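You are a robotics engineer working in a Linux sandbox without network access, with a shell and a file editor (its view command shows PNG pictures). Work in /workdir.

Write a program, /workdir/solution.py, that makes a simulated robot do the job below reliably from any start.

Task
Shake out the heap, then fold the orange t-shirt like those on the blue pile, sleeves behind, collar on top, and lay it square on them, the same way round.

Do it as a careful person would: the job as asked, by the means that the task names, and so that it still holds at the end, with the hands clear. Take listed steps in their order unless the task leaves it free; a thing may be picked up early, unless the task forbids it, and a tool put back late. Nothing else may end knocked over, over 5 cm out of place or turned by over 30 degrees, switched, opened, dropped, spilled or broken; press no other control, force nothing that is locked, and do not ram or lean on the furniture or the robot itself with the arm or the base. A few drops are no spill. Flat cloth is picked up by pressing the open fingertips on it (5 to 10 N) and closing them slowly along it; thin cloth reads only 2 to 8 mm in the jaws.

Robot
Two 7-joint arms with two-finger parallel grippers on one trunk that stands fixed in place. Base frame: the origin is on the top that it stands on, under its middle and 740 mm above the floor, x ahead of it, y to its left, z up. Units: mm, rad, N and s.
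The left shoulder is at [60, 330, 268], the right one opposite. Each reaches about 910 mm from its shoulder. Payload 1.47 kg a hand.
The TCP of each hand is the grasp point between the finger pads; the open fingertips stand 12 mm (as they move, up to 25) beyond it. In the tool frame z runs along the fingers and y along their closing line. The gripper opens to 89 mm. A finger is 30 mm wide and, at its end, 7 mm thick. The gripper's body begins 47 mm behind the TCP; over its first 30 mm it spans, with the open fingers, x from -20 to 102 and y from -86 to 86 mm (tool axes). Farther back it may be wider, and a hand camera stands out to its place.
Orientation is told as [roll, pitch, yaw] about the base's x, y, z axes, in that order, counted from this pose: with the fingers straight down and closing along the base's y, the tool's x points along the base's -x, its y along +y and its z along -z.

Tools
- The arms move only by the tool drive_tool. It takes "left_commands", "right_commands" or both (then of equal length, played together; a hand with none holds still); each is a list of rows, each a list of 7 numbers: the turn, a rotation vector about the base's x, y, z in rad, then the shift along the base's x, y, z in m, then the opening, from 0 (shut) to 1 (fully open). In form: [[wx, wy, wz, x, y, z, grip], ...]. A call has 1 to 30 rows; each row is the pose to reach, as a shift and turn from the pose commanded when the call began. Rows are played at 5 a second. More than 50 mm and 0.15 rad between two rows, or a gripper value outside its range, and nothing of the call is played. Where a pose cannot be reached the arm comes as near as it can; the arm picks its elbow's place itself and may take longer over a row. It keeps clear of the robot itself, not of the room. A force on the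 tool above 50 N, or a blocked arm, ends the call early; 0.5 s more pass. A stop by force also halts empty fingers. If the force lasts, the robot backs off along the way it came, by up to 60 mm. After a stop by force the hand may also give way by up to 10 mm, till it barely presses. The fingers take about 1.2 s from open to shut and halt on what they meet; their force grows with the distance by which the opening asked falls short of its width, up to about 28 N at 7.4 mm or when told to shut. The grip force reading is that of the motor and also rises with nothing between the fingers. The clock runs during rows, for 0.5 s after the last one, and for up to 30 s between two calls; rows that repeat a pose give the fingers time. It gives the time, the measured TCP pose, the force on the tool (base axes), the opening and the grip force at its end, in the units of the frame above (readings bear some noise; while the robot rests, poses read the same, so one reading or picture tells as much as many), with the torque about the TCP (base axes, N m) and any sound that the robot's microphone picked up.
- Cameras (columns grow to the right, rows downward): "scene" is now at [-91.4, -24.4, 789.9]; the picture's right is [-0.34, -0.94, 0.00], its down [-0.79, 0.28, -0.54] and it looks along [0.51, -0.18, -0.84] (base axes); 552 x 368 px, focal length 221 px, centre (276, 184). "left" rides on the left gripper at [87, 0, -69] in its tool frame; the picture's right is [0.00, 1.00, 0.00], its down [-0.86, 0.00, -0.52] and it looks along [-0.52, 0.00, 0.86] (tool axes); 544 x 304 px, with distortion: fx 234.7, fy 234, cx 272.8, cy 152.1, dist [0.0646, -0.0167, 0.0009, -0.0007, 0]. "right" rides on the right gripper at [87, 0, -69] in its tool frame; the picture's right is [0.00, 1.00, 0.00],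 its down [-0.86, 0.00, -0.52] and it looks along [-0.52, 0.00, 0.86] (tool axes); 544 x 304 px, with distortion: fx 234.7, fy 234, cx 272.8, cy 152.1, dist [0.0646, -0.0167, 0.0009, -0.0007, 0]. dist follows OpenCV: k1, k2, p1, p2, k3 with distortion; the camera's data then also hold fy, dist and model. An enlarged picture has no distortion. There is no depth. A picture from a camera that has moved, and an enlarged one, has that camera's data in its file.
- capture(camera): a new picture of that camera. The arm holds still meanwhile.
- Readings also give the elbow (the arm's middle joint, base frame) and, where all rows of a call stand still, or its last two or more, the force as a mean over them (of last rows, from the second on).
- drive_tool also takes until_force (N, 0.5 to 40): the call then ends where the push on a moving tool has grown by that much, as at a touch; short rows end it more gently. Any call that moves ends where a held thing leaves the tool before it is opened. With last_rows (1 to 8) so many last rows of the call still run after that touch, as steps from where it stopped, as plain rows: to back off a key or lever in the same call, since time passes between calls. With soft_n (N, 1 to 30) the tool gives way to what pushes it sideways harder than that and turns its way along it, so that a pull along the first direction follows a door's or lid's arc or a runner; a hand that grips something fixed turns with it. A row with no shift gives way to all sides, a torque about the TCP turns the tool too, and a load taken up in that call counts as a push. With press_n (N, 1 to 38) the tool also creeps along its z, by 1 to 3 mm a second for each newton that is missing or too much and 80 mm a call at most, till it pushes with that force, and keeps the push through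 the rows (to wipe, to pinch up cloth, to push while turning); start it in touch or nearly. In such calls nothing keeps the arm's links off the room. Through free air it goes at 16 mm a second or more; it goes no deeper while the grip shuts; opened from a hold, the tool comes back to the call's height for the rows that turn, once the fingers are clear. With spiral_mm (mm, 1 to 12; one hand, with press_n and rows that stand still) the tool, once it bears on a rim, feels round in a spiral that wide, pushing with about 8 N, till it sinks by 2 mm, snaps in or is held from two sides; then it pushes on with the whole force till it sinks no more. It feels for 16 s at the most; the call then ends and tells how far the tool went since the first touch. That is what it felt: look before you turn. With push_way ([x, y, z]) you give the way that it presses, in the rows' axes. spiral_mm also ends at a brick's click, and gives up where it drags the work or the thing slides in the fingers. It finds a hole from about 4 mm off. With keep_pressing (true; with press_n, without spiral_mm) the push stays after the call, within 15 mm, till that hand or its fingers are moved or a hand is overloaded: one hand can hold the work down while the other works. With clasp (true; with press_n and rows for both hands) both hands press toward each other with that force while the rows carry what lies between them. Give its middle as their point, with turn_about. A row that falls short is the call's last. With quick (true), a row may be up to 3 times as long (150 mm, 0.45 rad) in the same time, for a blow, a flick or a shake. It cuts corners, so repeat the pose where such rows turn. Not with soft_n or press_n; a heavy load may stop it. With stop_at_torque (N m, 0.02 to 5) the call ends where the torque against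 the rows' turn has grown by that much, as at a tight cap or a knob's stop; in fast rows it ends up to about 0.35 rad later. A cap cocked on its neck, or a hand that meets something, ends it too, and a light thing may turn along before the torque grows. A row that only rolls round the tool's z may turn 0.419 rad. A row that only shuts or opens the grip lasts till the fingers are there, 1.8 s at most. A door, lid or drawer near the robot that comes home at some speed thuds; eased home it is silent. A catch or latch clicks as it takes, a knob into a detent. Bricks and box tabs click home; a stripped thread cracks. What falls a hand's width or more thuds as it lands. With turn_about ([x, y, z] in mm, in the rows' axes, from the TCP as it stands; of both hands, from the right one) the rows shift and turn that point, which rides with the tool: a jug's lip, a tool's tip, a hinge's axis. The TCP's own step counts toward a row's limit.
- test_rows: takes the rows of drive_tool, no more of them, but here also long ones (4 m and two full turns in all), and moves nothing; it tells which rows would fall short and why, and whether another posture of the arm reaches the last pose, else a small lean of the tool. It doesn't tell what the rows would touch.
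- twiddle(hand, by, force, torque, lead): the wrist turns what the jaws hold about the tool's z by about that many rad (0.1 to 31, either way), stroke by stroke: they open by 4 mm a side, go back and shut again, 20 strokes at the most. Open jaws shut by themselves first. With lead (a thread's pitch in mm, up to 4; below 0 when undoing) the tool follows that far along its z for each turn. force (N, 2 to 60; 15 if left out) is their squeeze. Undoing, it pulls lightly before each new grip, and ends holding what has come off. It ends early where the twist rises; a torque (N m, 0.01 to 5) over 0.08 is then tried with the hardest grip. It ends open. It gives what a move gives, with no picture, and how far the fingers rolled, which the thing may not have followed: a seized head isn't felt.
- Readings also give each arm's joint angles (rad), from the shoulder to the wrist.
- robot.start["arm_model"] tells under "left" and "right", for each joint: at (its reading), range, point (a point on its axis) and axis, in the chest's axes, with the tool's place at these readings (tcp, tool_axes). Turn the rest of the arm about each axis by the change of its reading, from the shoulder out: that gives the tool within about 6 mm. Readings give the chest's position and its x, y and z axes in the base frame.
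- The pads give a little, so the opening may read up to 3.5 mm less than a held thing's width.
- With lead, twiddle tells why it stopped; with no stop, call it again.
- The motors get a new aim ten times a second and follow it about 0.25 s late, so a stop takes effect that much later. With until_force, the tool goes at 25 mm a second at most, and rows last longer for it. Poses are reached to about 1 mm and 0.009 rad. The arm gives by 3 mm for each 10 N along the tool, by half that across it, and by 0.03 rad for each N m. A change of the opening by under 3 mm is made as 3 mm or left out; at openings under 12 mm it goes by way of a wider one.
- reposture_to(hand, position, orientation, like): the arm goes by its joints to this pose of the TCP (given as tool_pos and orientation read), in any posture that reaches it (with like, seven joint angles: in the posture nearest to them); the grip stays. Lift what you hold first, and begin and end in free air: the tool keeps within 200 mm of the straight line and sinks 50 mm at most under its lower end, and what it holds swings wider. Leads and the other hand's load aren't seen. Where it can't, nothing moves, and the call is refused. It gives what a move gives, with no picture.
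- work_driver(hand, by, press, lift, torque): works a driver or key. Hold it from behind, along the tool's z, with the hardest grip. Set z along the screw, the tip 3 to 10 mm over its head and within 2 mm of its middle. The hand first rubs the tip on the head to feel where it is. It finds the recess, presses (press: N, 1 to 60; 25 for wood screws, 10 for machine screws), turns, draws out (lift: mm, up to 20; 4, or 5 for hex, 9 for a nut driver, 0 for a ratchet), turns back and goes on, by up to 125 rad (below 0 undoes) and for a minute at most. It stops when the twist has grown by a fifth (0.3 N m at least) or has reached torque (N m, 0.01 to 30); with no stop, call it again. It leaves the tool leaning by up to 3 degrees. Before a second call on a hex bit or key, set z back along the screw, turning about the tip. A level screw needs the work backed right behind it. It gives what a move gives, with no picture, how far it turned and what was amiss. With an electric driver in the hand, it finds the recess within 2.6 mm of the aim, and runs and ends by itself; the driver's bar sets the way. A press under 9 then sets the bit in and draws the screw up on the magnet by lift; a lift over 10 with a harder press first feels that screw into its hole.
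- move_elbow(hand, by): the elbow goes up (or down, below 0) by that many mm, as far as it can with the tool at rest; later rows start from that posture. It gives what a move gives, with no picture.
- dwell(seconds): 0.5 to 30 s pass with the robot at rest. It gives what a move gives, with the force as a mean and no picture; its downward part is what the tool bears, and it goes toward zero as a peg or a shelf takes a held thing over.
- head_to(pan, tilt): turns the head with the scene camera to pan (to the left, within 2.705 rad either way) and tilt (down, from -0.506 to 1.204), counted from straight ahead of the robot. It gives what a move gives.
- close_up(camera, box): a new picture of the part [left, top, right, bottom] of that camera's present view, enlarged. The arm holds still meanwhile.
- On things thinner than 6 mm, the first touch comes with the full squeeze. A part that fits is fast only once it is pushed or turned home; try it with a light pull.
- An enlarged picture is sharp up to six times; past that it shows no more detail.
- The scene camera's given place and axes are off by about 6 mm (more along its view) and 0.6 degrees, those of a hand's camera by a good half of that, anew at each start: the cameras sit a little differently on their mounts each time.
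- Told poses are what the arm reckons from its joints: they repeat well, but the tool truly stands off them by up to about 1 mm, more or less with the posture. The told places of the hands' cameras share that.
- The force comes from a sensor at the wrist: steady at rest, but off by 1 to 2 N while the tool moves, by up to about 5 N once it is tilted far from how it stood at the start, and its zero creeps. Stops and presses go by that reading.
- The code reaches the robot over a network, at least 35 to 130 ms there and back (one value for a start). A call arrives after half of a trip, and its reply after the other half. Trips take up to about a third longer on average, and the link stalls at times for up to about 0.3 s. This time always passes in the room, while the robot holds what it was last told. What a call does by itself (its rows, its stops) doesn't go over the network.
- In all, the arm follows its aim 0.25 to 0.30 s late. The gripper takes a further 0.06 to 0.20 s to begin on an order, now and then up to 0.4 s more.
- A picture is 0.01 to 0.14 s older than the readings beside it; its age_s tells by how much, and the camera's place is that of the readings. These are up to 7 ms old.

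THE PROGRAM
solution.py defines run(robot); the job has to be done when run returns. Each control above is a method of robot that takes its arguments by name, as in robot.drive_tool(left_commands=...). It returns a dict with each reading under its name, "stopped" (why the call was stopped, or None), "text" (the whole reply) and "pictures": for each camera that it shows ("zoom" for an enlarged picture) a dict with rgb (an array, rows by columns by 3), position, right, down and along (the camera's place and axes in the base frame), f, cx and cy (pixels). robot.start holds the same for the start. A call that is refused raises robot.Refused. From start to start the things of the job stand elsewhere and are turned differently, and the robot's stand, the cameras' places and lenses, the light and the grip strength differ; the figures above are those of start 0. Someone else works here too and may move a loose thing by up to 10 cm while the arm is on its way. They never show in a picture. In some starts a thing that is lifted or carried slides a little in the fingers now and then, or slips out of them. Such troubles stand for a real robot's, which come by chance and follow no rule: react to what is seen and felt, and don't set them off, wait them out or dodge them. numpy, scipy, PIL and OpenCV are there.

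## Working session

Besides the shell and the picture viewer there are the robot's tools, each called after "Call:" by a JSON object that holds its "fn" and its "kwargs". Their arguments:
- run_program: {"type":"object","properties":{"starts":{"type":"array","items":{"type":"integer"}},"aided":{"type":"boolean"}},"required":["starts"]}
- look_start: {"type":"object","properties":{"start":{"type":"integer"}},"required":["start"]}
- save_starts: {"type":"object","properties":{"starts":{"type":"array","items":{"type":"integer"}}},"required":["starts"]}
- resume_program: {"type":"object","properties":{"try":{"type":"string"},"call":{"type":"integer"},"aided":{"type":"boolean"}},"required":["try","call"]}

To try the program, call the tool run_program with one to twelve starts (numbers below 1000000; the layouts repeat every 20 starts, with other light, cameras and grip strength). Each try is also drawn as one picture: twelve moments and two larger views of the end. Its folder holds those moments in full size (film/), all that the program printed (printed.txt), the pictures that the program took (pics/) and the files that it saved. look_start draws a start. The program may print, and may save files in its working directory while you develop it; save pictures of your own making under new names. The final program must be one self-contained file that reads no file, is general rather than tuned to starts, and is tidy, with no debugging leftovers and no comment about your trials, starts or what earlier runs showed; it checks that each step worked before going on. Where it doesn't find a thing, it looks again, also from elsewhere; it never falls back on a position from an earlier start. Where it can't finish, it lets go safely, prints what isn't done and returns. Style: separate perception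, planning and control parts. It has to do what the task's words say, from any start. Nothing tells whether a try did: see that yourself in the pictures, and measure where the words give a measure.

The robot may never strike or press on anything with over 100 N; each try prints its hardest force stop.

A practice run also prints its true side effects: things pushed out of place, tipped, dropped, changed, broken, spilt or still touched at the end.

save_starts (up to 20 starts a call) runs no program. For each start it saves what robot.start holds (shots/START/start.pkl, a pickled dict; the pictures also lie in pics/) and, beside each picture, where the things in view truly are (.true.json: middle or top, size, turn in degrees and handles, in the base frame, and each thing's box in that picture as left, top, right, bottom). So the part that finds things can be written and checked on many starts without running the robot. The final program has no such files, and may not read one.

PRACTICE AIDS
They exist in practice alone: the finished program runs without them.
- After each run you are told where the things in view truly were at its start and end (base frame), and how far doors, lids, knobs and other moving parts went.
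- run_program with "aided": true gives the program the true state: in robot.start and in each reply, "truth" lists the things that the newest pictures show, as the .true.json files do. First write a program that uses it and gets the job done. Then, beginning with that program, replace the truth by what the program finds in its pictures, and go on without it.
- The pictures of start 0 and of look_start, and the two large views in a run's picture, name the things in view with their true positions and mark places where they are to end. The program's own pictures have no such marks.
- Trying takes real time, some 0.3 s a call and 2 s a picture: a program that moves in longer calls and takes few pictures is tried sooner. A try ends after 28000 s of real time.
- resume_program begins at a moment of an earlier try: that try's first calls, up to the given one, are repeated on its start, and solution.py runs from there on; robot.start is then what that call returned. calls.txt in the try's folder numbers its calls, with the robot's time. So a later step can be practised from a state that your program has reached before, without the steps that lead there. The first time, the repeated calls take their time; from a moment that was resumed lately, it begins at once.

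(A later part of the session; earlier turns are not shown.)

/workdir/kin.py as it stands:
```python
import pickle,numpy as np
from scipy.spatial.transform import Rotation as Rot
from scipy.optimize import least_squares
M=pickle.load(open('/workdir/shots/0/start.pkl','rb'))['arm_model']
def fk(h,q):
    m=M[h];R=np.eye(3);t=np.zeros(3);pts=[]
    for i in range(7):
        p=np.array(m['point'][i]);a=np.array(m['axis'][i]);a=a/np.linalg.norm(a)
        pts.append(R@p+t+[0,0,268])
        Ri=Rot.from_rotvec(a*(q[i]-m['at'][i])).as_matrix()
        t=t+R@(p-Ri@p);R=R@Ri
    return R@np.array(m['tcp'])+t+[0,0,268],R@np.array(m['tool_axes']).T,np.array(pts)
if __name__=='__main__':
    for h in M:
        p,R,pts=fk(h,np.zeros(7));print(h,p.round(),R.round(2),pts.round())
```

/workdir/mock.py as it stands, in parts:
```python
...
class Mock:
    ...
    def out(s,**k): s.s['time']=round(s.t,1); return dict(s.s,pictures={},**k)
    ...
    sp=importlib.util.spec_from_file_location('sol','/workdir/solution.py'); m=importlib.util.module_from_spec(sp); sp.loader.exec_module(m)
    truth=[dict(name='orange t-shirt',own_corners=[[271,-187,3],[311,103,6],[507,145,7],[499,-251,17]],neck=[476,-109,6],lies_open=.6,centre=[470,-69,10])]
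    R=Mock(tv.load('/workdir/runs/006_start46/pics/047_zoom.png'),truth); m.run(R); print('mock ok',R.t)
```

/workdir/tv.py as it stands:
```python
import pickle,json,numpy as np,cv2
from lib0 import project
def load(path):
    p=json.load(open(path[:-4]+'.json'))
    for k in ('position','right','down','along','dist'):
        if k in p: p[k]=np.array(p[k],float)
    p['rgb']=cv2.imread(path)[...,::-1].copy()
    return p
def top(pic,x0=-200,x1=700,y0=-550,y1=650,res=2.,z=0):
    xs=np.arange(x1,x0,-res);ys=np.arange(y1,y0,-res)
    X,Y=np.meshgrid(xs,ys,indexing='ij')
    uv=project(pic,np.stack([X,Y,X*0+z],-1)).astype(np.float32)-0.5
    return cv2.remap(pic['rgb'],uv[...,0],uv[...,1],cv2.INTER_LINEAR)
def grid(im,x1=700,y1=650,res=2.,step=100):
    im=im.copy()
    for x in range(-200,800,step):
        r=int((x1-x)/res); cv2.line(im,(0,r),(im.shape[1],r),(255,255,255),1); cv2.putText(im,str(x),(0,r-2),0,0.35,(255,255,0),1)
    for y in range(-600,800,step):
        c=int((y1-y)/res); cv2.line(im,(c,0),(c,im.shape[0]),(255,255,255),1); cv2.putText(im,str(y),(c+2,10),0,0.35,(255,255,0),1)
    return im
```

```bash
cd /workdir && ls runs/005_start0 runs/005_start0/pics; cat runs/005_start0/printed.txt | head -c 800; echo; grep -rl "folded blue" runs | head -20; grep -rh "fall short\|in reach" runs | head -5 | cut -c1-500
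```

```text
runs/005_start0:
calls.txt
film
film.png
pics
printed.txt
solution.py

runs/005_start0/pics:
000_left.json
000_left.png
000_right.json
000_right.png
000_scene.json
000_scene.png
wall 18:20:42 /workdir/runs/005_start0 2 ['.link', 'solution.py', 'printed.txt', 'pics']
[1] drive_tool t=2.8 real=4.0 stop=None pics=[] | l [399.6, 300.3, 329.5] [0.002, -0.002, 1.501] F[-0.2, 0.0, -0.4] w88.8 | r [400.1, -249.4, 299.9] [-0.002, 0.003, 1.501] F[-0.1, 0.1, -0.2] w88.8
[2] drive_tool t=5.9 real=4.9 stop=None pics=[] | l [399.9, 299.6, 330.7] [0.0, 0.0, 2.904] F[-0.2, -0.2, -0.1] w88.8 | r [400.0, -301.1, 299.5] [0.0, -0.002, 3.105] F[-0.1, 0.0, 0.0] w88.8
right (200, -270, 25) right hand would fall short: row 10 (row 10: joint 2, 4 at its end (1 is at the shoulder); short by 29.0 mm and 0.0 rad; another posture of the arm reaches the last pose) ['stopped', 'right hand would fall short', 'pictures']
right (250, -330, 25) every row is in reach ['stopped', 'every row is in rea
runs/004_start3/printed.txt
runs/004_start5/printed.txt
runs/003_start3/printed.txt
right (200, -270, 25) right hand would fall short: row 10 (row 10: joint 2, 4 at its end (1 is at the shoulder); short by 33.0 mm and 0.0 rad; another posture of the arm reaches the last pose) ['stopped', 'right hand would fall short', 'pictures']
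right (250, -330, 25) every row is in reach ['stopped', 'every row is in reach', 'pictures']
right (200, -150, 25) every row is in reach ['stopped', 'every row is in reach', 'pictures']
right (150, -100, 25) every row is in reach ['stopped', 'every row is in reach', 'pictures']
right (150, 100, 25) every row is in reach ['stopped', 'every row is in reach', 'pictures']
```

```bash
cd /workdir && python3 - <<'E'
from kin import *
print(np.round(M['left']['range'],2)); print(np.round(M['right']['range'],2))
p,R,pts=fk('left',np.zeros(7)); print(p.round(),R.round(2),pts.round(1))
for q in ([0,0,0,1.57,0,1.57,0],[0,0.5,0,1.0,0,0.5,0]):
    p,R,pts=fk('left',np.array(q)); print(p.round(),R[:,2].round(2),pts.round(0).tolist())
E
grep -h "SHORT" runs/007_start{8,28,45,85,108}/log.txt | cut -c1-200 | head -30; cat runs/005_start0/printed.txt | grep "^right\|^left" | cut -c1-200
```

```text
[[-3.05  3.05]
 [-2.02  2.06]
 [-3.05  3.05]
 [-0.05  3.16]
 [-3.05  3.05]
 [-1.66  3.11]
 [-3.05  3.05]]
[[-3.05  3.05]
 [-2.02  2.06]
 [-3.05  3.05]
 [-0.05  3.16]
 [-3.05  3.05]
 [-1.66  3.11]
 [-3.05  3.05]]
[ -41.  330. 1150.] [[-1.  0.  0.]
 [-0. -1. -0.]
 [ 0. -0.  1.]] [[  60.   330.   268. ]
 [  60.   330.   268. ]
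 [  60.1  330.   561. ]
 [ 112.5  330.   561. ]
 [  35.1  329.9  903.5]
 [  35.1  329.9  903.5]
 [ -40.9  330.  1000.6]]
[531. 330. 392.] [ 0.  0. -1.] [[60.0, 330.0, 268.0], [60.0, 330.0, 268.0], [60.0, 330.0, 561.0], [113.0, 330.0, 561.0], [455.0, 330.0, 639.0], [455.0, 330.0, 639.0], [531.0, 330.0, 542.0]]
[839. 330. 568.] [ 0.91  0.   -0.42] [[60.0, 330.0, 268.0], [60.0, 330.0, 268.0], [201.0, 330.0, 525.0], [247.0, 330.0, 500.0], [583.0, 330.0, 601.0], [583.0, 330.0, 601.0], [703.0, 330.0, 630.0]]
  SHORT left 30 [160.   59.6  32.    4.7   0.    0.    0. ] [0.236, -0.278, 1.002, 2.833, 0.482, 0.515, 2.365]
  SHORT right 41 [ 160.  -199.6   32.     1.6    0.     0.     0. ] [1.3, -0.929, -0.918, 3.163, -0.935, 0.913, 2.89]
  SHORT left 62 [160.   64.6  32.    4.7   0.    0.    0. ] [0.113, -0.34, 1.023, 2.794, 0.529, 0.599, 2.232]
  SHORT right 73 [ 160.  -204.6   32.     1.6    0.     0.     0. ] [-2.204, 0.764, 2.693, 3.136, -0.45, 0.764, 2.503]
  SHORT left 31 [160.   62.   32.    2.3   0.    0.    0. ] [0.265, -0.276, 0.965, 2.84, 0.471, 0.515, 0.003]
  SHORT right 60 [ 160.  -202.    32.     0.8    0.     0.     0. ] [0.447, -0.728, 0.415, 3.157, 0.421, 0.714, 2.798]
  SHORT left 32 [160.   75.5  32.    4.7   0.    0.    0. ] [0.232, -0.354, 1.007, 2.876, 0.607, 0.539, 2.251]
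  SHORT right 34 [ 160.  -215.5   32.     1.6    0.     0.     0. ] [1.473, -1.567, -1.361, 3.164, -1.367, 1.562, 3.061]
  SHORT left 66 [160.   72.2  32.    2.3   0.    0.    0. ] [0.377, -0.272, 0.7, 2.833, 0.344, 0.55, -0.03]
  SHORT right 70 [ 160.  -212.2   32.     0.8    0.     0.     0. ] [0.375, -0.78, 0.415, 3.163, 0.428, 0.754, 2.723]
right (200, -270, 25) right hand would fall short: row 10 (row 10: joint 2, 4 at its end (1 is at the shoulder); short by 29.0 mm and 0.0 rad; another posture of the arm reaches the last pose) ['stopp
right (250, -330, 25) every row is in reach ['stopped', 'every row is in reach', 'pictures']
right (200, -150, 25) every row is in reach ['stopped', 'every row is in reach', 'pictures']
right (150, -100, 25) every row is in reach ['stopped', 'every row is in reach', 'pictures']
right (150, 100, 25) every row is in reach ['stopped', 'every row is in reach', 'pictures']
right (550, 100, 25) every row is in reach ['stopped', 'every row is in reach', 'pictures']
right (400, 300, 65) right hand would fall short: row 9, 10 (row 9: the arm would meet the other arm; short by 59.0 mm and 0.0 rad; no clear posture reaches the last pose from here; it does with the t
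right (500, 300, 65) right hand would fall short: row 10 (row 10: the arm is stretched; short by 56.0 mm and 0.0 rad; no clear posture reaches the last pose from here; it does with the tool turned by 
right (400, 400, 65) right hand would fall short: row 7, 8, 9, 10 (row 7: the arm would meet the other arm; short by 14.0 mm and 0.0 rad; no clear posture reaches the last pose from here) ['stopped', 
right (280, 400, 65) right hand would fall short: row 10 (row 10: the arm is stretched; short by 49.0 mm and 0.0 rad; no clear posture reaches the last pose from here; it does with the tool turned by 
left (280, -330, 25) every row is in reach ['stopped', 'every row is in reach', 'pictures']
left (500, -200, 25) every row is in reach ['stopped', 'every row is in reach', 'pictures']
right (400, -50, 550) every row is in reach ['stopped', 'every row is in reach', 'pictures']
right (400, -50, 600) right hand would fall short: row 9, 10 (row 9: the arm is stretched; short by 3.0 mm and 0.0 rad; no clear posture reaches the last pose from here; it does with the tool turned b
right (400, -200, 620) right hand would fall short: row 10 (row 10: the arm is stretched; short by 18.0 mm and 0.0 rad; no clear posture reaches the last pose from here; it does with the tool turned b
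right (300, -200, 660) right hand would fall short: row 10 (row 10: the arm is stretched; short by 25.0 mm and 0.0 rad; no clear posture reaches the last pose from here; it does with the tool turned b
```

```bash
mkdir -p /workdir/src && cd /workdir && grep -v SHORT runs/007_start108/log.txt | sed -n '49,85p' | cut -c1-190; grep -h "sound" runs/007_*/log.txt | cut -c1-50,150-300 | head; python3 - <<'E'
import pickle
s=pickle.load(open('/workdir/shots/0/start.pkl','rb')); print([k for k in s])
E
```

```text
[42] drive_tool t=84.1 real=11  |l 379 130 476 y4.72 F -0.1 -0.8 -0.5 w2.5 |r 378 -249 475 y1.58 F 0.4 1.0 -0.5 w2.8
span 379 tension 0.9002634896264206
[43] drive_tool t=85.0 real=8  |l 380 127 481 y4.72 F 0.2 -0.6 -0.6 w2.5 |r 381 -247 480 y1.59 F 0.3 0.1 -0.6 w2.8
[44] drive_tool t=86.5 real=17  |l 380 126 481 y4.72 F 0.3 -0.5 -0.7 w2.5 |r 380 -247 481 y1.59 F 0.2 0.1 -0.7 w2.8
[45] close_up t=None real=2 
  TRUTH shoulders [[340, -219, 91], [364, 85, 90], [377, 145, 405], [410, -253, 413]] neck [409.0, -68.0, 423.0] open 0.16 {'top_z': 470.0}
[46] drive_tool t=91.1 real=51  |l 574 167 30 y4.72 F -0.2 -0.1 0.0 w2.5 |r 575 -206 32 y1.59 F 0.4 0.4 0.1 w2.8
[47] drive_tool t=93.8 real=29  |l 574 167 110 y4.72 F -0.3 0.3 -0.3 w45.2 |r 575 -206 110 y1.59 F 0.0 0.1 -0.4 w44.8
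[48] drive_tool t=96.0 real=11  |l 380 480 300 y4.72 F -0.5 -0.4 -0.3 w45.2 |r 381 -481 299 y1.59 F 0.3 -0.4 -0.5 w44.8
[49] close_up t=None real=1 
  TRUTH laysh [[208, -194, 2], [209, 130, 7], [529, 200, 8], [532, -234, 7]] neck [603.0, -27.0, -39.0] open 0.93 {'top_z': 22.0}
[50] drive_tool t=99.4 real=5  |l 513 185 110 y3.16 F -0.1 0.2 -0.3 w39.2 |r 227 122 111 y3.15 F 0.1 -0.2 0.1 w38.8
[51] capture t=None real=1 
[52] capture t=None real=1 
[53] drive_tool t=101.0 real=7  |l 514 185 27 y3.16 F -0.3 -0.3 3.0 w39.2 |r 227 122 27 y3.15 F 0.1 -0.5 3.2 w39.2
[54] drive_tool t=109.7 real=120  |l 515 185 27 y3.16 F -0.1 -0.3 7.1 w6.8 |r 227 122 28 y3.15 F -0.8 -1.7 6.9 w6.0
[55] drive_tool t=112.9 real=56  |l 515 -82 32 y3.16 F -0.1 0.3 1.9 w3.5 |r 229 -25 33 y3.15 F 0.2 -0.4 1.5 w3.5
[56] drive_tool t=115.9 real=30  |l 515 -81 109 y3.16 F -0.1 0.2 -0.4 w36.0 |r 228 -24 110 y3.15 F 0.2 -0.1 0.2 w35.5
[57] drive_tool t=117.8 real=7  |l 380 480 301 y3.16 F 0.1 0.6 0.0 w36.0 |r 380 -480 299 y3.15 F -0.3 -0.5 -0.1 w35.5
[58] close_up t=None real=1 
  TRUTH fold [[204, -174, 3], [213, -28, 11], [527, -70, 16], [531, -228, 9]] neck [606.0, -9.0, -37.0] open 0.67 {'top_z': 25.0}
[59] drive_tool t=120.0 real=3  |l 226 -183 109 y3.16 F -0.1 -0.2 0.2 w39.2 |r 516 -220 110 y3.15 F 0.2 -0.5 -0.3 w38.5
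[60] capture t=None real=1 
[61] capture t=None real=1 
[62] drive_tool t=121.7 real=6  |l 226 -183 27 y3.15 F -0.1 0.0 1.7 w39.2 |r 517 -220 27 y3.15 F 0.3 0.2 2.3 w38.8
[63] drive_tool t=130.5 real=107  |l 226 -184 27 y3.16 F -0.8 1.7 7.6 w2.0 |r 517 -219 28 y3.15 F -0.3 0.9 6.0 w7.2
[64] drive_tool t=132.8 real=27  |l 223 -39 32 y3.16 F 0.7 -0.6 2.0 w2.0 |r 512 3 32 y3.15 F 0.4 -0.8 3.0 w6.8
[65] drive_tool t=136.1 real=36  |l 224 -39 110 y3.16 F 0.0 -0.2 -0.4 w36.0 |r 512 2 109 y3.16 F 0.0 -0.6 -0.1 w35.5
[66] drive_tool t=138.8 real=4  |l 379 480 300 y3.15 F -0.2 -0.2 -0.4 w36.0 |r 380 -480 300 y3.16 F 0.0 0.0 -0.1 w35.5
[67] close_up t=None real=1 
  TRUTH fold [[202, -48, 15], [211, -41, 10], [523, -73, 15], [525, -7, 24]] neck [606.0, -24.0, -34.0] open 0.42 {'top_z': 33.0}
['stopped', 'text', 'time', 'left_tool_pos', 'left_orientation', 'left_ft_force', 'left_wrist_torque', 'left_width', 'left_grip_force', 'left_joint angles', 'left_elbow', 'right_tool_pos', 'right_orientation', 'right_ft_force', 'right_wrist_torque', 'right_width', 'right_grip_force', 'right_joint angles', 'right_elbow', 'chest position', 'chest axes', 'head pan, tilt', 'pictures', 'arm_model']
```

```bash
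cd /workdir && cat > src/head.py <<'E'
import cv2
import numpy as np
from scipy.spatial.transform import Rotation

PI = np.pi
HANDS = ("left", "right")
SHOULDER = {"left": np.array([60.0, 330.0, 268.0]), "right": np.array([60.0, -330.0, 268.0])}


class Trouble(Exception):
    """A step did not work out."""


def unit(v):
    v = np.asarray(v, float)
    return v / max(1e-9, np.linalg.norm(v))


def perp(v):
    """The vector turned a quarter to the left."""
    return np.array([-v[1], v[0]], float)


def angle_of(v):
    return float(np.arctan2(v[1], v[0]))


def heading(a):
    return np.array([np.cos(a), np.sin(a)])


def wrap(a):
    return (a + PI) % (2 * PI) - PI


def dist(a, b):
    return float(np.linalg.norm(np.asarray(a, float) - b))

E
cat > src/dbg.py <<'E'
import time, os, re, pickle
LOG = open("log.txt", "a")
def log(*a):
    print(*a, file=LOG, flush=True)
def variant():
    return int(re.findall(r"start(\d+)", os.getcwd())[0])
def log_call(s, name, r, t):
    s.n = getattr(s, "n", 0) + 1
    f = lambda v: " ".join(f"{x:.0f}" for x in v)
    g = lambda v: " ".join(f"{x:.1f}" for x in v)
    log(f"[{s.n}] {name} t={r.get('time')} real={time.time()-t:.0f}", (r.get('stopped') or "")[:110],
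        *[f"|{h[0]} {f(r[h+'_tool_pos'])} F {g(r[h+'_ft_force'])} w{r[h+'_width']} q {g(r[h+'_joint angles'])}" for h in HANDS if h+'_tool_pos' in r],
        *[f"{k}:{r[k]}" for k in r if "sound" in k or "short" in k])
    if r.get("truth"): s.truth = r["truth"]
def truth_of(s, name="orange"):
    L = [t for t in getattr(s, "truth", []) if name in t["name"]]
    return max(L, key=lambda t: t["centre"][2]) if L else None
def tlog(s, tag):
    t = truth_of(s)
    if t: log("  TRUTH", tag, np.array(t["own_corners"]).astype(int).tolist(), "neck", t.get("neck"), "open", t["lies_open"], "top", t["top_z"], {k: v for k, v in t.items() if k not in ("name", "centre", "corners", "own_corners", "neck", "lies_open", "top_z", "box")})
    t = truth_of(s, "blue")
    if t: log("  PILE", t["centre"], t["yaw"])

E
cat > src/arms.py <<'E'
FULL_OPEN = 88.8
TIP = 24.0                       # fingertips beyond the TCP when half shut or shut
YAW_PLAY = 2.85                  # how far the wrist rolls from its middle
PARK = {"left": (380.0, 480.0, 300.0), "right": (380.0, -480.0, 300.0)}


def middle_yaw(hand, p):
    """The tool's yaw at p with the wrist in the middle of its range."""
    return angle_of(np.asarray(p[:2]) - SHOULDER[hand][:2]) + PI


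def rotation_of(yaw, lean):
    """Lean is the way that the fingers swing out from straight down, times the angle."""
    return Rotation.from_rotvec([lean[1], -lean[0], 0.0]) * Rotation.from_euler("z", yaw)


def lean_to_reach(hand, p, lean=(0.0, 0.0)):
    """The lean nearest to the wished one that leaves the arm neither stretched nor folded."""
    offset = np.asarray(p, float) - SHOULDER[hand]
    extra = np.arange(-0.8, 1.2, 0.01)
    leans = np.asarray(lean, float) + extra[:, None] * unit(offset[:2])
    tilt = np.linalg.norm(leans, axis=1, keepdims=True) + 1e-9
    fingers = np.hstack([leans / tilt * np.sin(tilt), -np.cos(tilt)])
    flange = offset - 246.0 * fingers
    outward = np.append(unit(offset[:2]), 0.3)
    side = outward - fingers * (fingers @ outward)[:, None]
    wrist = np.linalg.norm(flange - 76.0 * side / np.linalg.norm(side, axis=1, keepdims=True), axis=1)
    strain = np.maximum(0.0, np.maximum(175.0 - wrist, wrist - 622.0))
    return leans[np.argmin(strain + np.abs(extra))]


class Arms:
    """Moves both hands along way points and checks that they got there.

    A pose is [x, y, z, yaw, lean x, lean y, opening]. A way point is a dict that changes any of
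    p (position), z, by (a shift), yaw, lean and w (opening), in at least n rows.
    """

    def __init__(self, robot):
        self.robot = robot
        self.reply = robot.start
        self.pose, self.wish = {}, {}
        for hand in HANDS:
            width = self.width(hand)
            self.pose[hand] = np.array([0, 0, 0, 0, 0, 0, width if width > 15 else 0.0])
        self.sync()

    def call(self, name, **args):
        t = time.time()  #DBG
        reply = getattr(self.robot, name)(**args)
        log_call(self, name, reply, t)  #DBG
        if "left_tool_pos" in reply:
            self.reply = reply
        return reply

    def sync(self):
        """Takes the measured poses as the commanded ones."""
        for hand in HANDS:
            p = np.array(self.reply[hand + "_tool_pos"], float)
            turn = Rotation.from_euler("xyz", self.reply[hand + "_orientation"])
            fingers = turn.apply([0.0, 0.0, -1.0])
            lean = unit(fingers[:2]) * np.arctan2(np.hypot(*fingers[:2]), -fingers[2])
            yaw = (rotation_of(0.0, lean).inv() * turn).as_rotvec()[2]
            roll = self.reply[hand + "_joint angles"][6] * (1 if hand == "left" else -1)
            near = middle_yaw(hand, p) + roll
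            p[2] -= 0.3 * max(0.0, self.force(hand)[2] - 1.0)
            self.pose[hand] = np.array([*p, near + wrap(yaw - near), *lean, self.pose[hand][6]])
            self.wish[hand] = self.pose[hand] * [1, 1, 1, 1, 0, 0, 1]

    def at(self, hand):
        return self.pose[hand][:3].copy()

    def yaw(self, hand):
        return self.wish[hand][3]

    def width(self, hand):
        return self.reply[hand + "_width"]

    def force(self, hand):
        return np.array(self.reply[hand + "_ft_force"], float)

    @staticmethod
    def feasible(hand, wish):
        pose = wish.copy()
        middle = middle_yaw(hand, wish)
        pose[3] = np.clip(wish[3], middle - YAW_PLAY, middle + YAW_PLAY)
        pose[4:6] = lean_to_reach(hand, wish[:3], wish[4:6])
        return pose

    def move(self, ways, step=48.0, hold=0, **options):
        """Plays the way points of each hand in `ways` together."""
        ways = {h: [w] if isinstance(w, dict) else w for h, w in ways.items()}
        turn = 0.4 if options.get("quick") else 0.14
        poses = {h: [] for h in ways}
        for index in range(max(len(w) for w in ways.values())):
            goal, rows = {}, 1
            for hand, way in ways.items():
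                point = way[index] if index < len(way) else {}
                g = goal[hand] = self.wish[hand].copy()
                g[:len(point.get("p", ()))] = point.get("p", ())
                g[2] = point.get("z", g[2])
                g[:3] += point.get("by", 0.0)
                g[3], g[4:6] = point.get("yaw", g[3]), point.get("lean", g[4:6])
                g[6] = point.get("w", g[6])
                change = g - self.wish[hand]
                rows = max(rows, point.get("n", 1), int(np.ceil(np.linalg.norm(change[:3]) / step)),
                           int(np.ceil(np.linalg.norm(change[3:6]) / turn)))
            for hand in ways:
                for wish in np.linspace(self.wish[hand], goal[hand], rows + 1)[1:]:
                    poses[hand].append(self.feasible(hand, wish))
                self.wish[hand] = goal[hand]
        for hand in ways:
            poses[hand] += [poses[hand][-1]] * hold
        while next(iter(poses.values())):
            if self.play(poses, options):
                break

    def rows_for(self, poses, scale):
        """Up to 30 rows for each hand; puts poses in between where a step is too long."""
        rows = {h: [] for h in poses}
        last = {h: np.zeros(6) for h in poses}
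        back = {h: rotation_of(self.pose[h][3], self.pose[h][4:6]).inv() for h in poses}
        done = 0
        while done < min(30, len(next(iter(poses.values())))):
            new = {}
            for hand in poses:
                pose = poses[hand][done]
                turn = (rotation_of(pose[3], pose[4:6]) * back[hand]).as_rotvec()
                new[hand] = np.append(turn, (pose[:3] - self.pose[hand][:3]) / 1000)
            if done and any(np.linalg.norm(last[h][:3]) > 2.6 for h in poses):
                break
            if any(dist(new[h][:3], last[h][:3]) > 0.149 * scale
                   or dist(new[h][3:], last[h][3:]) > 0.0499 * scale for h in poses):
                for hand in poses:
                    before = poses[hand][done - 1] if done else self.pose[hand]
                    poses[hand].insert(done, (before + poses[hand][done]) / 2)
                continue
            for hand in poses:
                grip = np.clip(poses[hand][done][6] / FULL_OPEN, 0.0, 1.0)
                rows[hand].append([float(v) for v in (*new[hand], grip)])
            last, done = new, done + 1
        return rows

    def play(self, poses, options):
        """Plays and removes the first poses. True if the call ended at the asked force."""
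        rows = self.rows_for(poses, 3 if options.get("quick") else 1)
        reply = self.call("drive_tool", **{h + "_commands": r for h, r in rows.items()}, **options)
        for hand in poses:
            self.pose[hand] = poses[hand][len(rows[hand]) - 1]
            del poses[hand][:len(rows[hand])]
        miss = max(dist(reply[h + "_tool_pos"], self.pose[h][:3]) for h in poses)
        stopped = reply["stopped"]
        if stopped or miss > 10 or "press_n" in options:
            self.sync()
        if stopped and "until_force" in options and "as was asked" in stopped:
            return True
        if stopped:
            raise Trouble(stopped)
        if miss > 25 and "press_n" not in options:
            raise Trouble("a hand fell short by %.0f mm" % miss)
        return False

    def straighten(self, hand):
        """Brings an arm whose elbow has wandered back to its upright posture."""
        joints = self.reply[hand + "_joint angles"]
        if max(abs(joints[2]), abs(joints[4])) < 0.6:
            return
        sign = 1 if hand == "left" else -1
        middle = middle_yaw(hand, self.at(hand))
        like = [sign * (PI - middle), 0.0, 0.0, 1.7, 0.0, 1.5, sign * (self.pose[hand][3] - middle)]
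        try:
            self.call("reposture_to", hand=hand, position=list(self.reply[hand + "_tool_pos"]),
                      orientation=list(self.reply[hand + "_orientation"]), like=like)
        except self.robot.Refused as e:
            log("reposture refused", e)  #DBG
            return
        self.sync()

    def park(self, hands=HANDS):
        """Takes the empty hands out of the head camera's view."""
        ways = {}
        for hand in hands:
            middle = middle_yaw(hand, PARK[hand])
            yaw = np.clip(self.yaw(hand), middle - 1.6, middle + 1.6)
            ways[hand] = dict(p=PARK[hand], yaw=yaw, lean=(0, 0))
        self.move(ways, step=110, hold=1, quick=True)
        self.sync()
        for hand in hands:
            self.straighten(hand)

E
cat > src/x_common.py <<'E'
def project(pic,P):
    d=np.asarray(P,float)-pic["position"]
    z=np.maximum(d@pic["along"],1e-3); x=d@pic["right"]/z; y=d@pic["down"]/z
    if pic.get("dist") is not None:
        k1,k2,p1,p2,k3=pic["dist"]; r2=np.minimum(x*x+y*y,2.5); a=1+k1*r2+k2*r2**2+k3*r2**3
        x,y=x*a+2*p1*x*y+p2*(r2+2*x*x), y*a+p1*(r2+2*y*y)+2*p2*x*y
    return np.stack([pic["cx"]+pic["f"]*x,pic["cy"]+pic.get("fy",pic["f"])*y],-1)
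def box_of(pic,pts):
    uv=project(pic,pts); h,w=pic["rgb"].shape[:2]
    return [int(v) for v in (max(0,uv[:,0].min()),max(0,uv[:,1].min()),min(w,uv[:,0].max()),min(h,uv[:,1].max()))]
AREA=[(120,-400,0),(610,-400,0),(120,250,0),(610,250,0)]
def snap(a,cam): return a.call("capture",camera=cam)["pictures"][cam]
def head(a,pan=0.,tilt=0.9):
    a.call("head_to",pan=pan,tilt=tilt); a.scene=snap(a,"scene")
def view(a,pts): return a.call("close_up",camera="scene",box=box_of(a.scene,pts))["pictures"]["zoom"]
def around(c,r,z0=0,z1=0): return [(c[0]+i*r,c[1]+j*r,z) for i in(-1,1) for j in(-1,1) for z in(z0,z1)]
def overhead(hand,c,z,yaw=None,tilt=0.37):
    yaw=middle_yaw(hand,c) if yaw is None else yaw
    d=heading(yaw+PI)
    return dict(p=(*(np.array(c[:2])-d*(87*np.cos(tilt)-69*np.sin(tilt))),z-87*np.sin(tilt)-69*np.cos(tilt)),yaw=yaw,lean=d*tilt,w=88.8)
def yaw_for(h,p,close,pref=None):
    nat=middle_yaw(h,p); pref=nat if pref is None else pref
    y=angle_of(close)-PI/2
    return min([y+k*PI for k in range(-3,5) if abs(y+k*PI-nat)<2.75],key=lambda a:abs(a-pref))
E
cat > src/x_survey.py <<'E'
def run(robot):
    log("wall",time.strftime("%H:%M:%S"))
    a=Arms(robot); a.park(); head(a)
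    view(a,AREA); tlog(a,"heap"); t=truth_of(a,"blue"); c=np.array(t["centre"][:2]); phi=np.radians(t["yaw"]-90)
    view(a,around(c,190)); view(a,around((395,-110),190,0,60))
    a.move({"left":overhead("left",c,340),"right":overhead("right",(395,-110),400)},step=110,hold=2,quick=True)
    snap(a,"left"); snap(a,"right"); tlog(a,"x")
    a.move({"left":overhead("left",c+heading(phi)*90,340,tilt=0.1),"right":overhead("right",(445,-160),400,tilt=0.2)},step=110,hold=2,quick=True)
    snap(a,"left"); snap(a,"right"); a.park()
    # empty drape
    ax=heading(phi); e=perp(ax); sg={"left":1,"right":-1}
    def both(mid,z,ang,**k): return {h:dict(p=(*(mid+sg[h]*80*perp(heading(ang))),z),yaw=PI+sg[h]*PI/2+ang,**k) for h in HANDS}
    def go(L,**k): a.move({h:[w[h] for w in L] for h in HANDS},**k)
    try:
        go([both(np.array([565.,-80]),150,0,w=40)],step=110,quick=True); snap(a,"scene")
        go([both(np.array([420.,-80]),480,0,w=0)])
        near=c-114*ax
        go([both(near+50*ax,480,phi)]); snap(a,"scene")
        go([both(near+235*ax,270,phi)]); snap(a,"scene")
        go([both(near+130*ax,230,phi),both(near+12*ax,100,phi)])
        go([both(near-25*ax,95,phi)]); snap(a,"scene")
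        go([both(near+10*ax,200,phi)])
    except Trouble as e: print("trouble",e)
    a.move({"right":dict(p=(400,-200,300))},step=110,quick=True)
    a.park()
E
cat > build.py <<'E'
import sys
parts=sys.argv[1:]
open('/workdir/solution.py','w').write("\n".join(open(f'/workdir/src/{p}.py').read() for p in parts))
E
python3 build.py head dbg arms x_common x_survey && sed -i "s/truth=\[dict(name='orange t-shirt'/truth=[dict(name='folded blue',centre=[375,380,31],yaw=124),dict(top_z=1,name='orange t-shirt'/" mock.py && python3 mock.py 0; cut -c1-150 tmp/mock_start0/log.txt | tail -22
```

```text
mock ok 26.600000000000005
[9] capture t=None real=0 
[10] capture t=None real=0 
  TRUTH x [[271, -187, 3], [311, 103, 6], [507, 145, 7], [499, -251, 17]] neck [476, -109, 6] open 0.6 top 1 {}
  PILE [375, 380, 31] 124
[11] drive_tool t=6.0 real=0  |l 372 410 263 F 0.0 0.0 0.0 w88.8 q 0.8 0.1 0.1 1.6 -0.0 1.4 -2.3 |r 380 -189 315 F 0.0 0.0 0.0 w88.8 q -1.0 -0.4 0.4 2
[12] capture t=None real=0 
[13] capture t=None real=0 
[14] drive_tool t=7.4 real=0  |l 380 480 300 F 0.0 0.0 0.0 w88.8 q 0.8 0.1 0.1 1.6 -0.0 1.4 -2.3 |r 380 -480 300 F 0.0 0.0 0.0 w88.8 q -1.0 -0.4 0.4 2
[15] drive_tool t=9.6 real=0  |l 397 436 286 F 0.0 0.0 0.0 w84.4 q 0.8 0.1 0.1 1.6 -0.0 1.4 -2.3 |r 397 -451 286 F 0.0 0.0 0.0 w84.4 q -1.0 -0.4 0.4 2
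[16] drive_tool t=12.2 real=0  |l 565 0 150 F 0.0 0.0 0.0 w40.0 q 0.8 0.1 0.1 1.6 -0.0 1.4 -2.3 |r 565 -160 150 F 0.0 0.0 0.0 w40.0 q -1.0 -0.4 0.4 2.
[17] capture t=None real=0 
[18] drive_tool t=14.4 real=0  |l 420 0 480 F 0.0 0.0 0.0 w4 q 0.8 0.1 0.1 1.6 -0.0 1.4 -2.3 |r 420 -160 480 F 0.0 0.0 0.0 w4 q -1.0 -0.4 0.4 2.1 0.1 
[19] drive_tool t=17.0 real=0  |l 277 411 480 F 0.0 0.0 0.0 w4 q 0.8 0.1 0.1 1.6 -0.0 1.4 -2.3 |r 367 278 480 F 0.0 0.0 0.0 w4 q -1.0 -0.4 0.4 2.1 0.1
[20] capture t=None real=0 
[21] drive_tool t=18.8 real=0  |l 431 514 270 F 0.0 0.0 0.0 w4 q 0.8 0.1 0.1 1.6 -0.0 1.4 -2.3 |r 520 381 270 F 0.0 0.0 0.0 w4 q -1.0 -0.4 0.4 2.1 0.1
[22] capture t=None real=0 
[23] drive_tool t=21.4 real=0  |l 246 389 100 F 0.0 0.0 0.0 w4 q 0.8 0.1 0.1 1.6 -0.0 1.4 -2.3 |r 335 257 100 F 0.0 0.0 0.0 w4 q -1.0 -0.4 0.4 2.1 0.1
[24] drive_tool t=22.2 real=0  |l 215 369 95 F 0.0 0.0 0.0 w4 q 0.8 0.1 0.1 1.6 -0.0 1.4 -2.3 |r 304 236 95 F 0.0 0.0 0.0 w4 q -1.0 -0.4 0.4 2.1 0.1 1
[25] capture t=None real=0 
[26] drive_tool t=23.6 real=0  |l 244 388 200 F 0.0 0.0 0.0 w4 q 0.8 0.1 0.1 1.6 -0.0 1.4 -2.3 |r 334 256 200 F 0.0 0.0 0.0 w4 q -1.0 -0.4 0.4 2.1 0.1
[27] drive_tool t=25.2 real=0  |l 244 388 200 F 0.0 0.0 0.0 w4 q 0.8 0.1 0.1 1.6 -0.0 1.4 -2.3 |r 400 -200 300 F 0.0 0.0 0.0 w4 q -1.0 -0.4 0.4 2.1 0.
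[28] drive_tool t=26.6 real=0  |l 380 480 300 F 0.0 0.0 0.0 w4 q 0.8 0.1 0.1 1.6 -0.0 1.4 -2.3 |r 380 -480 300 F 0.0 0.0 0.0 w4 q -1.0 -0.4 0.4 2.1 0.
```

Call:
{"fn": "run_program", "kwargs": {"starts": [0,1,2,3,4,5,6,7,8,9], "aided": true}}

```text
start 0: the program crashed; ended at 7 s after 7 calls; force stops 0; side effects: none; picture: runs/008_start0/film.png
truly, at the start (base frame, mm): orange t-shirt middle [392.0, -119.0, 32.0], its own corners (two of the hem, then the upper outer ends) [[471.0, -115.0, 1.0], [399.0, -124.0, 1.0], [343.0, -21.0, 1.0], [447.0, -196.0, 1.0]], the middle of its top edge [308.0, -97.0, 5.0], 20% lying open
truly, at the end (base frame, mm): orange t-shirt middle [392.0, -119.0, 32.0], its own corners (two of the hem, then the upper outer ends) [[471.0, -115.0, 1.0], [399.0, -124.0, 1.0], [343.0, -21.0, 1.0], [447.0, -196.0, 1.0]], the middle of its top edge [308.0, -97.0, 5.0], 20% lying open; folded blue t-shirt middle [375.0, 380.0, 31.0], turned 124.0 degrees; folded blue t-shirt middle [371.0, 375.0, 10.0], turned 121.0 degrees; yellow dish towel middle [180.0, 691.0, 29.0], its own corners [[67.0, 745.0, 6.0], [165.0, 699.0, 1.0], [259.0, 643.0, 1.0], [150.0, 630.0, 1.0]], 16% lying open
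Traceback (most recent call last):
  File "solution.py", line 285, in run
    a.move({"left":overhead("left",c,340),"right":overhead("right",(395,-110),400)},step=110,hold=2,quick=True)
    ~~~~~~^^^^^^^^^^^^^^^^^^^^^^^^^^^^^^^^^^^^^^^^^^^^^^^^^^^^^^^^^^^^^^^^^^^^^^^^^^^^^^^^^^^^^^^^^^^^^^^^^^^^^
  File "solution.py", line 178, in move
    if self.play(poses, options):
       ~~~~~~~~~^^^^^^^^^^^^^^^^
  File "solution.py", line 221, in play
    raise Trouble(stopped)
<run_path>.Trouble: stopped in row 7 (left hand): the arm was blocked (forearm on something outside); the commanded pose is now the measured one

start 1: the program crashed; ended at 6 s after 7 calls; force stops 0; side effects: none; picture: runs/008_start1/film.png
truly, at the start (base frame, mm): orange t-shirt middle [392.0, -119.0, 32.0], its own corners (two of the hem, then the upper outer ends) [[471.0, -115.0, 1.0], [399.0, -124.0, 1.0], [343.0, -21.0, 1.0], [447.0, -196.0, 1.0]], the middle of its top edge [308.0, -97.0, 5.0], 20% lying open; folded blue t-shirt middle [354.0, 228.0, 31.0], turned 77.0 degrees
truly, at the end (base frame, mm): orange t-shirt middle [392.0, -119.0, 32.0], its own corners (two of the hem, then the upper outer ends) [[471.0, -115.0, 1.0], [399.0, -124.0, 1.0], [343.0, -21.0, 1.0], [447.0, -196.0, 1.0]], the middle of its top edge [308.0, -97.0, 5.0], 20% lying open; folded blue t-shirt middle [354.0, 228.0, 31.0], turned 77.0 degrees; folded blue t-shirt middle [344.0, 229.0, 10.0], turned 74.0 degrees
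Traceback (most recent call last):
  File "solution.py", line 285, in run
    a.move({"left":overhead("left",c,340),"right":overhead("right",(395,-110),400)},step=110,hold=2,quick=True)
    ~~~~~~^^^^^^^^^^^^^^^^^^^^^^^^^^^^^^^^^^^^^^^^^^^^^^^^^^^^^^^^^^^^^^^^^^^^^^^^^^^^^^^^^^^^^^^^^^^^^^^^^^^^^
  File "solution.py", line 178, in move
    if self.play(poses, options):
       ~~~~~~~~~^^^^^^^^^^^^^^^^
  File "solution.py", line 221, in play
    raise Trouble(stopped)
<run_path>.Trouble: stopped in row 7 (left hand): the arm was blocked (upper arm on something outside); the commanded pose is now the measured one

start 2: the program crashed; ended at 7 s after 7 calls; force stops 0; side effects: none; picture: runs/008_start2/film.png
truly, at the start (base frame, mm): orange t-shirt middle [392.0, -119.0, 32.0], its own corners (two of the hem, then the upper outer ends) [[471.0, -115.0, 1.0], [399.0, -124.0, 1.0], [343.0, -21.0, 1.0], [447.0, -196.0, 1.0]], the middle of its top edge [308.0, -97.0, 5.0], 20% lying open
truly, at the end (base frame, mm): orange t-shirt middle [392.0, -119.0, 32.0], its own corners (two of the hem, then the upper outer ends) [[471.0, -115.0, 1.0], [399.0, -124.0, 1.0], [343.0, -21.0, 1.0], [447.0, -196.0, 1.0]], the middle of its top edge [308.0, -97.0, 5.0], 20% lying open; folded blue t-shirt middle [367.0, 308.0, 31.0], turned 93.0 degrees; folded blue t-shirt middle [355.0, 302.0, 10.0], turned 91.0 degrees; yellow dish towel middle [180.0, 691.0, 29.0], its own corners [[67.0, 745.0, 6.0], [165.0, 699.0, 1.0], [259.0, 643.0, 1.0], [150.0, 630.0, 1.0]], 16% lying open
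Traceback (most recent call last):
  File "solution.py", line 285, in run
    a.move({"left":overhead("left",c,340),"right":overhead("right",(395,-110),400)},step=110,hold=2,quick=True)
    ~~~~~~^^^^^^^^^^^^^^^^^^^^^^^^^^^^^^^^^^^^^^^^^^^^^^^^^^^^^^^^^^^^^^^^^^^^^^^^^^^^^^^^^^^^^^^^^^^^^^^^^^^^^
  File "solution.py", line 178, in move
    if self.play(poses, options):
       ~~~~~~~~~^^^^^^^^^^^^^^^^
  File "solution.py", line 221, in play
    raise Trouble(stopped)
<run_path>.Trouble: stopped in row 7 (left hand): the arm was blocked (upper arm on something outside); the commanded pose is now the measured one

start 3: the program ran to its end; ended at 31 s after 27 calls; force stops 0; side effects: none; picture: runs/008_start3/film.png
truly, at the start (base frame, mm): orange t-shirt middle [392.0, -119.0, 32.0], its own corners (two of the hem, then the upper outer ends) [[471.0, -115.0, 1.0], [399.0, -124.0, 1.0], [343.0, -21.0, 1.0], [447.0, -196.0, 1.0]], the middle of its top edge [308.0, -97.0, 5.0], 20% lying open; folded blue t-shirt middle [419.0, 251.0, 31.0], turned 96.0 degrees; folded blue t-shirt middle [407.0, 242.0, 10.0], turned 93.0 degrees
truly, at the end (base frame, mm): orange t-shirt middle [392.0, -119.0, 32.0], its own corners (two of the hem, then the upper outer ends) [[471.0, -115.0, 1.0], [399.0, -124.0, 1.0], [343.0, -21.0, 1.0], [447.0, -196.0, 1.0]], the middle of its top edge [308.0, -97.0, 5.0], 20% lying open; folded blue t-shirt middle [419.0, 251.0, 31.0], turned 96.0 degrees; folded blue t-shirt middle [407.0, 242.0, 10.0], turned 93.0 degrees; yellow dish towel middle [181.0, 691.0, 29.0], its own corners [[67.0, 745.0, 6.0], [165.0, 699.0, 1.0], [259.0, 643.0, 1.0], [150.0, 630.0, 1.0]], 16% lying open

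start 4: the program ran to its end; ended at 33 s after 27 calls; force stops 0; side effects: none; picture: runs/008_start4/film.png
truly, at the start (base frame, mm): orange t-shirt middle [392.0, -119.0, 32.0], its own corners (two of the hem, then the upper outer ends) [[471.0, -115.0, 1.0], [399.0, -124.0, 1.0], [343.0, -21.0, 1.0], [447.0, -196.0, 1.0]], the middle of its top edge [308.0, -97.0, 5.0], 20% lying open
truly, at the end (base frame, mm): orange t-shirt middle [392.0, -119.0, 32.0], its own corners (two of the hem, then the upper outer ends) [[471.0, -115.0, 1.0], [399.0, -124.0, 1.0], [343.0, -21.0, 1.0], [447.0, -196.0, 1.0]], the middle of its top edge [308.0, -97.0, 5.0], 20% lying open; folded blue t-shirt middle [394.0, 373.0, 31.0], turned 120.0 degrees; folded blue t-shirt middle [388.0, 369.0, 10.0], turned 118.0 degrees; yellow dish towel middle [181.0, 691.0, 29.0], its own corners [[67.0, 745.0, 6.0], [165.0, 699.0, 1.0], [259.0, 643.0, 1.0], [150.0, 630.0, 1.0]], 16% lying open

start 5: the program crashed; ended at 7 s after 7 calls; force stops 0; side effects: none; picture: runs/008_start5/film.png
truly, at the start (base frame, mm): orange t-shirt middle [398.0, -101.0, 32.0], its own corners (two of the hem, then the upper outer ends) [[319.0, -105.0, 1.0], [391.0, -96.0, 1.0], [447.0, -199.0, 1.0], [343.0, -24.0, 1.0]], the middle of its top edge [482.0, -123.0, 5.0], 20% lying open
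truly, at the end (base frame, mm): orange t-shirt middle [398.0, -101.0, 32.0], its own corners (two of the hem, then the upper outer ends) [[319.0, -105.0, 1.0], [391.0, -96.0, 1.0], [447.0, -199.0, 1.0], [343.0, -24.0, 1.0]], the middle of its top edge [482.0, -123.0, 5.0], 20% lying open; folded blue t-shirt middle [361.0, 370.0, 31.0], turned 75.0 degrees; folded blue t-shirt middle [351.0, 370.0, 10.0], turned 73.0 degrees; yellow dish towel middle [180.0, 691.0, 29.0], its own corners [[67.0, 745.0, 6.0], [165.0, 699.0, 1.0], [259.0, 643.0, 1.0], [150.0, 630.0, 1.0]], 16% lying open
Traceback (most recent call last):
  File "solution.py", line 285, in run
    a.move({"left":overhead("left",c,340),"right":overhead("right",(395,-110),400)},step=110,hold=2,quick=True)
    ~~~~~~^^^^^^^^^^^^^^^^^^^^^^^^^^^^^^^^^^^^^^^^^^^^^^^^^^^^^^^^^^^^^^^^^^^^^^^^^^^^^^^^^^^^^^^^^^^^^^^^^^^^^
  File "solution.py", line 178, in move
    if self.play(poses, options):
       ~~~~~~~~~^^^^^^^^^^^^^^^^
  File "solution.py", line 221, in play
    raise Trouble(stopped)
<run_path>.Trouble: stopped in row 7 (left hand): the arm was blocked (forearm on something outside); the commanded pose is now the measured one

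start 6: the program ran to its end; ended at 34 s after 27 calls; force stops 0; side effects: none; picture: runs/008_start6/film.png
truly, at the start (base frame, mm): orange t-shirt middle [392.0, -119.0, 32.0], its own corners (two of the hem, then the upper outer ends) [[471.0, -115.0, 1.0], [399.0, -124.0, 1.0], [343.0, -21.0, 1.0], [447.0, -196.0, 1.0]], the middle of its top edge [308.0, -97.0, 5.0], 20% lying open
truly, at the end (base frame, mm): orange t-shirt middle [392.0, -119.0, 32.0], its own corners (two of the hem, then the upper outer ends) [[471.0, -115.0, 1.0], [399.0, -124.0, 1.0], [343.0, -21.0, 1.0], [447.0, -196.0, 1.0]], the middle of its top edge [308.0, -97.0, 5.0], 20% lying open; folded blue t-shirt middle [446.0, 333.0, 31.0], turned 90.0 degrees; folded blue t-shirt middle [436.0, 330.0, 10.0], turned 88.0 degrees; yellow dish towel middle [180.0, 691.0, 29.0], its own corners [[67.0, 745.0, 6.0], [165.0, 699.0, 1.0], [259.0, 643.0, 1.0], [150.0, 630.0, 1.0]], 16% lying open

start 7: the program ran to its end; ended at 32 s after 27 calls; force stops 0; side effects: none; picture: runs/008_start7/film.png
truly, at the start (base frame, mm): orange t-shirt middle [398.0, -101.0, 32.0], its own corners (two of the hem, then the upper outer ends) [[319.0, -105.0, 1.0], [391.0, -96.0, 1.0], [447.0, -199.0, 1.0], [343.0, -24.0, 1.0]], the middle of its top edge [482.0, -123.0, 5.0], 20% lying open; folded blue t-shirt middle [417.0, 223.0, 31.0], turned 79.0 degrees; folded blue t-shirt middle [407.0, 225.0, 10.0], turned 76.0 degrees
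truly, at the end (base frame, mm): orange t-shirt middle [398.0, -101.0, 32.0], its own corners (two of the hem, then the upper outer ends) [[319.0, -105.0, 1.0], [391.0, -96.0, 1.0], [447.0, -199.0, 1.0], [343.0, -24.0, 1.0]], the middle of its top edge [482.0, -123.0, 5.0], 20% lying open; folded blue t-shirt middle [417.0, 223.0, 31.0], turned 79.0 degrees; folded blue t-shirt middle [407.0, 225.0, 10.0], turned 76.0 degrees; yellow dish towel middle [180.0, 691.0, 29.0], its own corners [[67.0, 745.0, 6.0], [165.0, 699.0, 1.0], [259.0, 643.0, 1.0], [150.0, 630.0, 1.0]], 16% lying open

start 8: the program crashed; ended at 9 s after 8 calls; force stops 0; side effects: none; picture: runs/008_start8/film.png
truly, at the start (base frame, mm): orange t-shirt middle [392.0, -119.0, 32.0], its own corners (two of the hem, then the upper outer ends) [[471.0, -115.0, 1.0], [399.0, -124.0, 1.0], [343.0, -21.0, 1.0], [447.0, -196.0, 1.0]], the middle of its top edge [308.0, -97.0, 5.0], 20% lying open
truly, at the end (base frame, mm): orange t-shirt middle [392.0, -119.0, 32.0], its own corners (two of the hem, then the upper outer ends) [[471.0, -115.0, 1.0], [399.0, -124.0, 1.0], [343.0, -21.0, 1.0], [447.0, -196.0, 1.0]], the middle of its top edge [308.0, -97.0, 5.0], 20% lying open; folded blue t-shirt middle [355.0, 379.0, 31.0], turned 88.0 degrees; folded blue t-shirt middle [345.0, 378.0, 10.0], turned 85.0 degrees; yellow dish towel middle [181.0, 691.0, 29.0], its own corners [[67.0, 745.0, 6.0], [165.0, 699.0, 1.0], [259.0, 643.0, 1.0], [150.0, 630.0, 1.0]], 16% lying open
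Traceback (most recent call last):
  File "solution.py", line 285, in run
    a.move({"left":overhead("left",c,340),"right":overhead("right",(395,-110),400)},step=110,hold=2,quick=True)
    ~~~~~~^^^^^^^^^^^^^^^^^^^^^^^^^^^^^^^^^^^^^^^^^^^^^^^^^^^^^^^^^^^^^^^^^^^^^^^^^^^^^^^^^^^^^^^^^^^^^^^^^^^^^
  File "solution.py", line 178, in move
    if self.play(poses, options):
       ~~~~~~~~~^^^^^^^^^^^^^^^^
  File "solution.py", line 221, in play
    raise Trouble(stopped)
<run_path>.Trouble: stopped in row 7 (left hand): the arm was blocked (forearm on something outside); the commanded pose is now the measured one

start 9: the program ran to its end; ended at 32 s after 27 calls; force stops 0; side effects: none; picture: runs/008_start9/film.png
truly, at the start (base frame, mm): orange t-shirt middle [398.0, -101.0, 32.0], its own corners (two of the hem, then the upper outer ends) [[319.0, -105.0, 1.0], [391.0, -96.0, 1.0], [447.0, -199.0, 1.0], [343.0, -24.0, 1.0]], the middle of its top edge [482.0, -123.0, 5.0], 20% lying open; folded blue t-shirt middle [394.0, 207.0, 31.0], turned 90.0 degrees; folded blue t-shirt middle [384.0, 204.0, 10.0], turned 87.0 degrees
truly, at the end (base frame, mm): orange t-shirt middle [398.0, -101.0, 32.0], its own corners (two of the hem, then the upper outer ends) [[319.0, -105.0, 1.0], [391.0, -96.0, 1.0], [447.0, -199.0, 1.0], [343.0, -24.0, 1.0]], the middle of its top edge [482.0, -123.0, 5.0], 20% lying open; folded blue t-shirt middle [394.0, 207.0, 31.0], turned 90.0 degrees; yellow dish towel middle [180.0, 691.0, 29.0], its own corners [[67.0, 745.0, 6.0], [165.0, 699.0, 1.0], [259.0, 643.0, 1.0], [150.0, 630.0, 1.0]], 16% lying open; folded blue t-shirt middle [384.0, 204.0, 10.0], turned 87.0 degrees
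```

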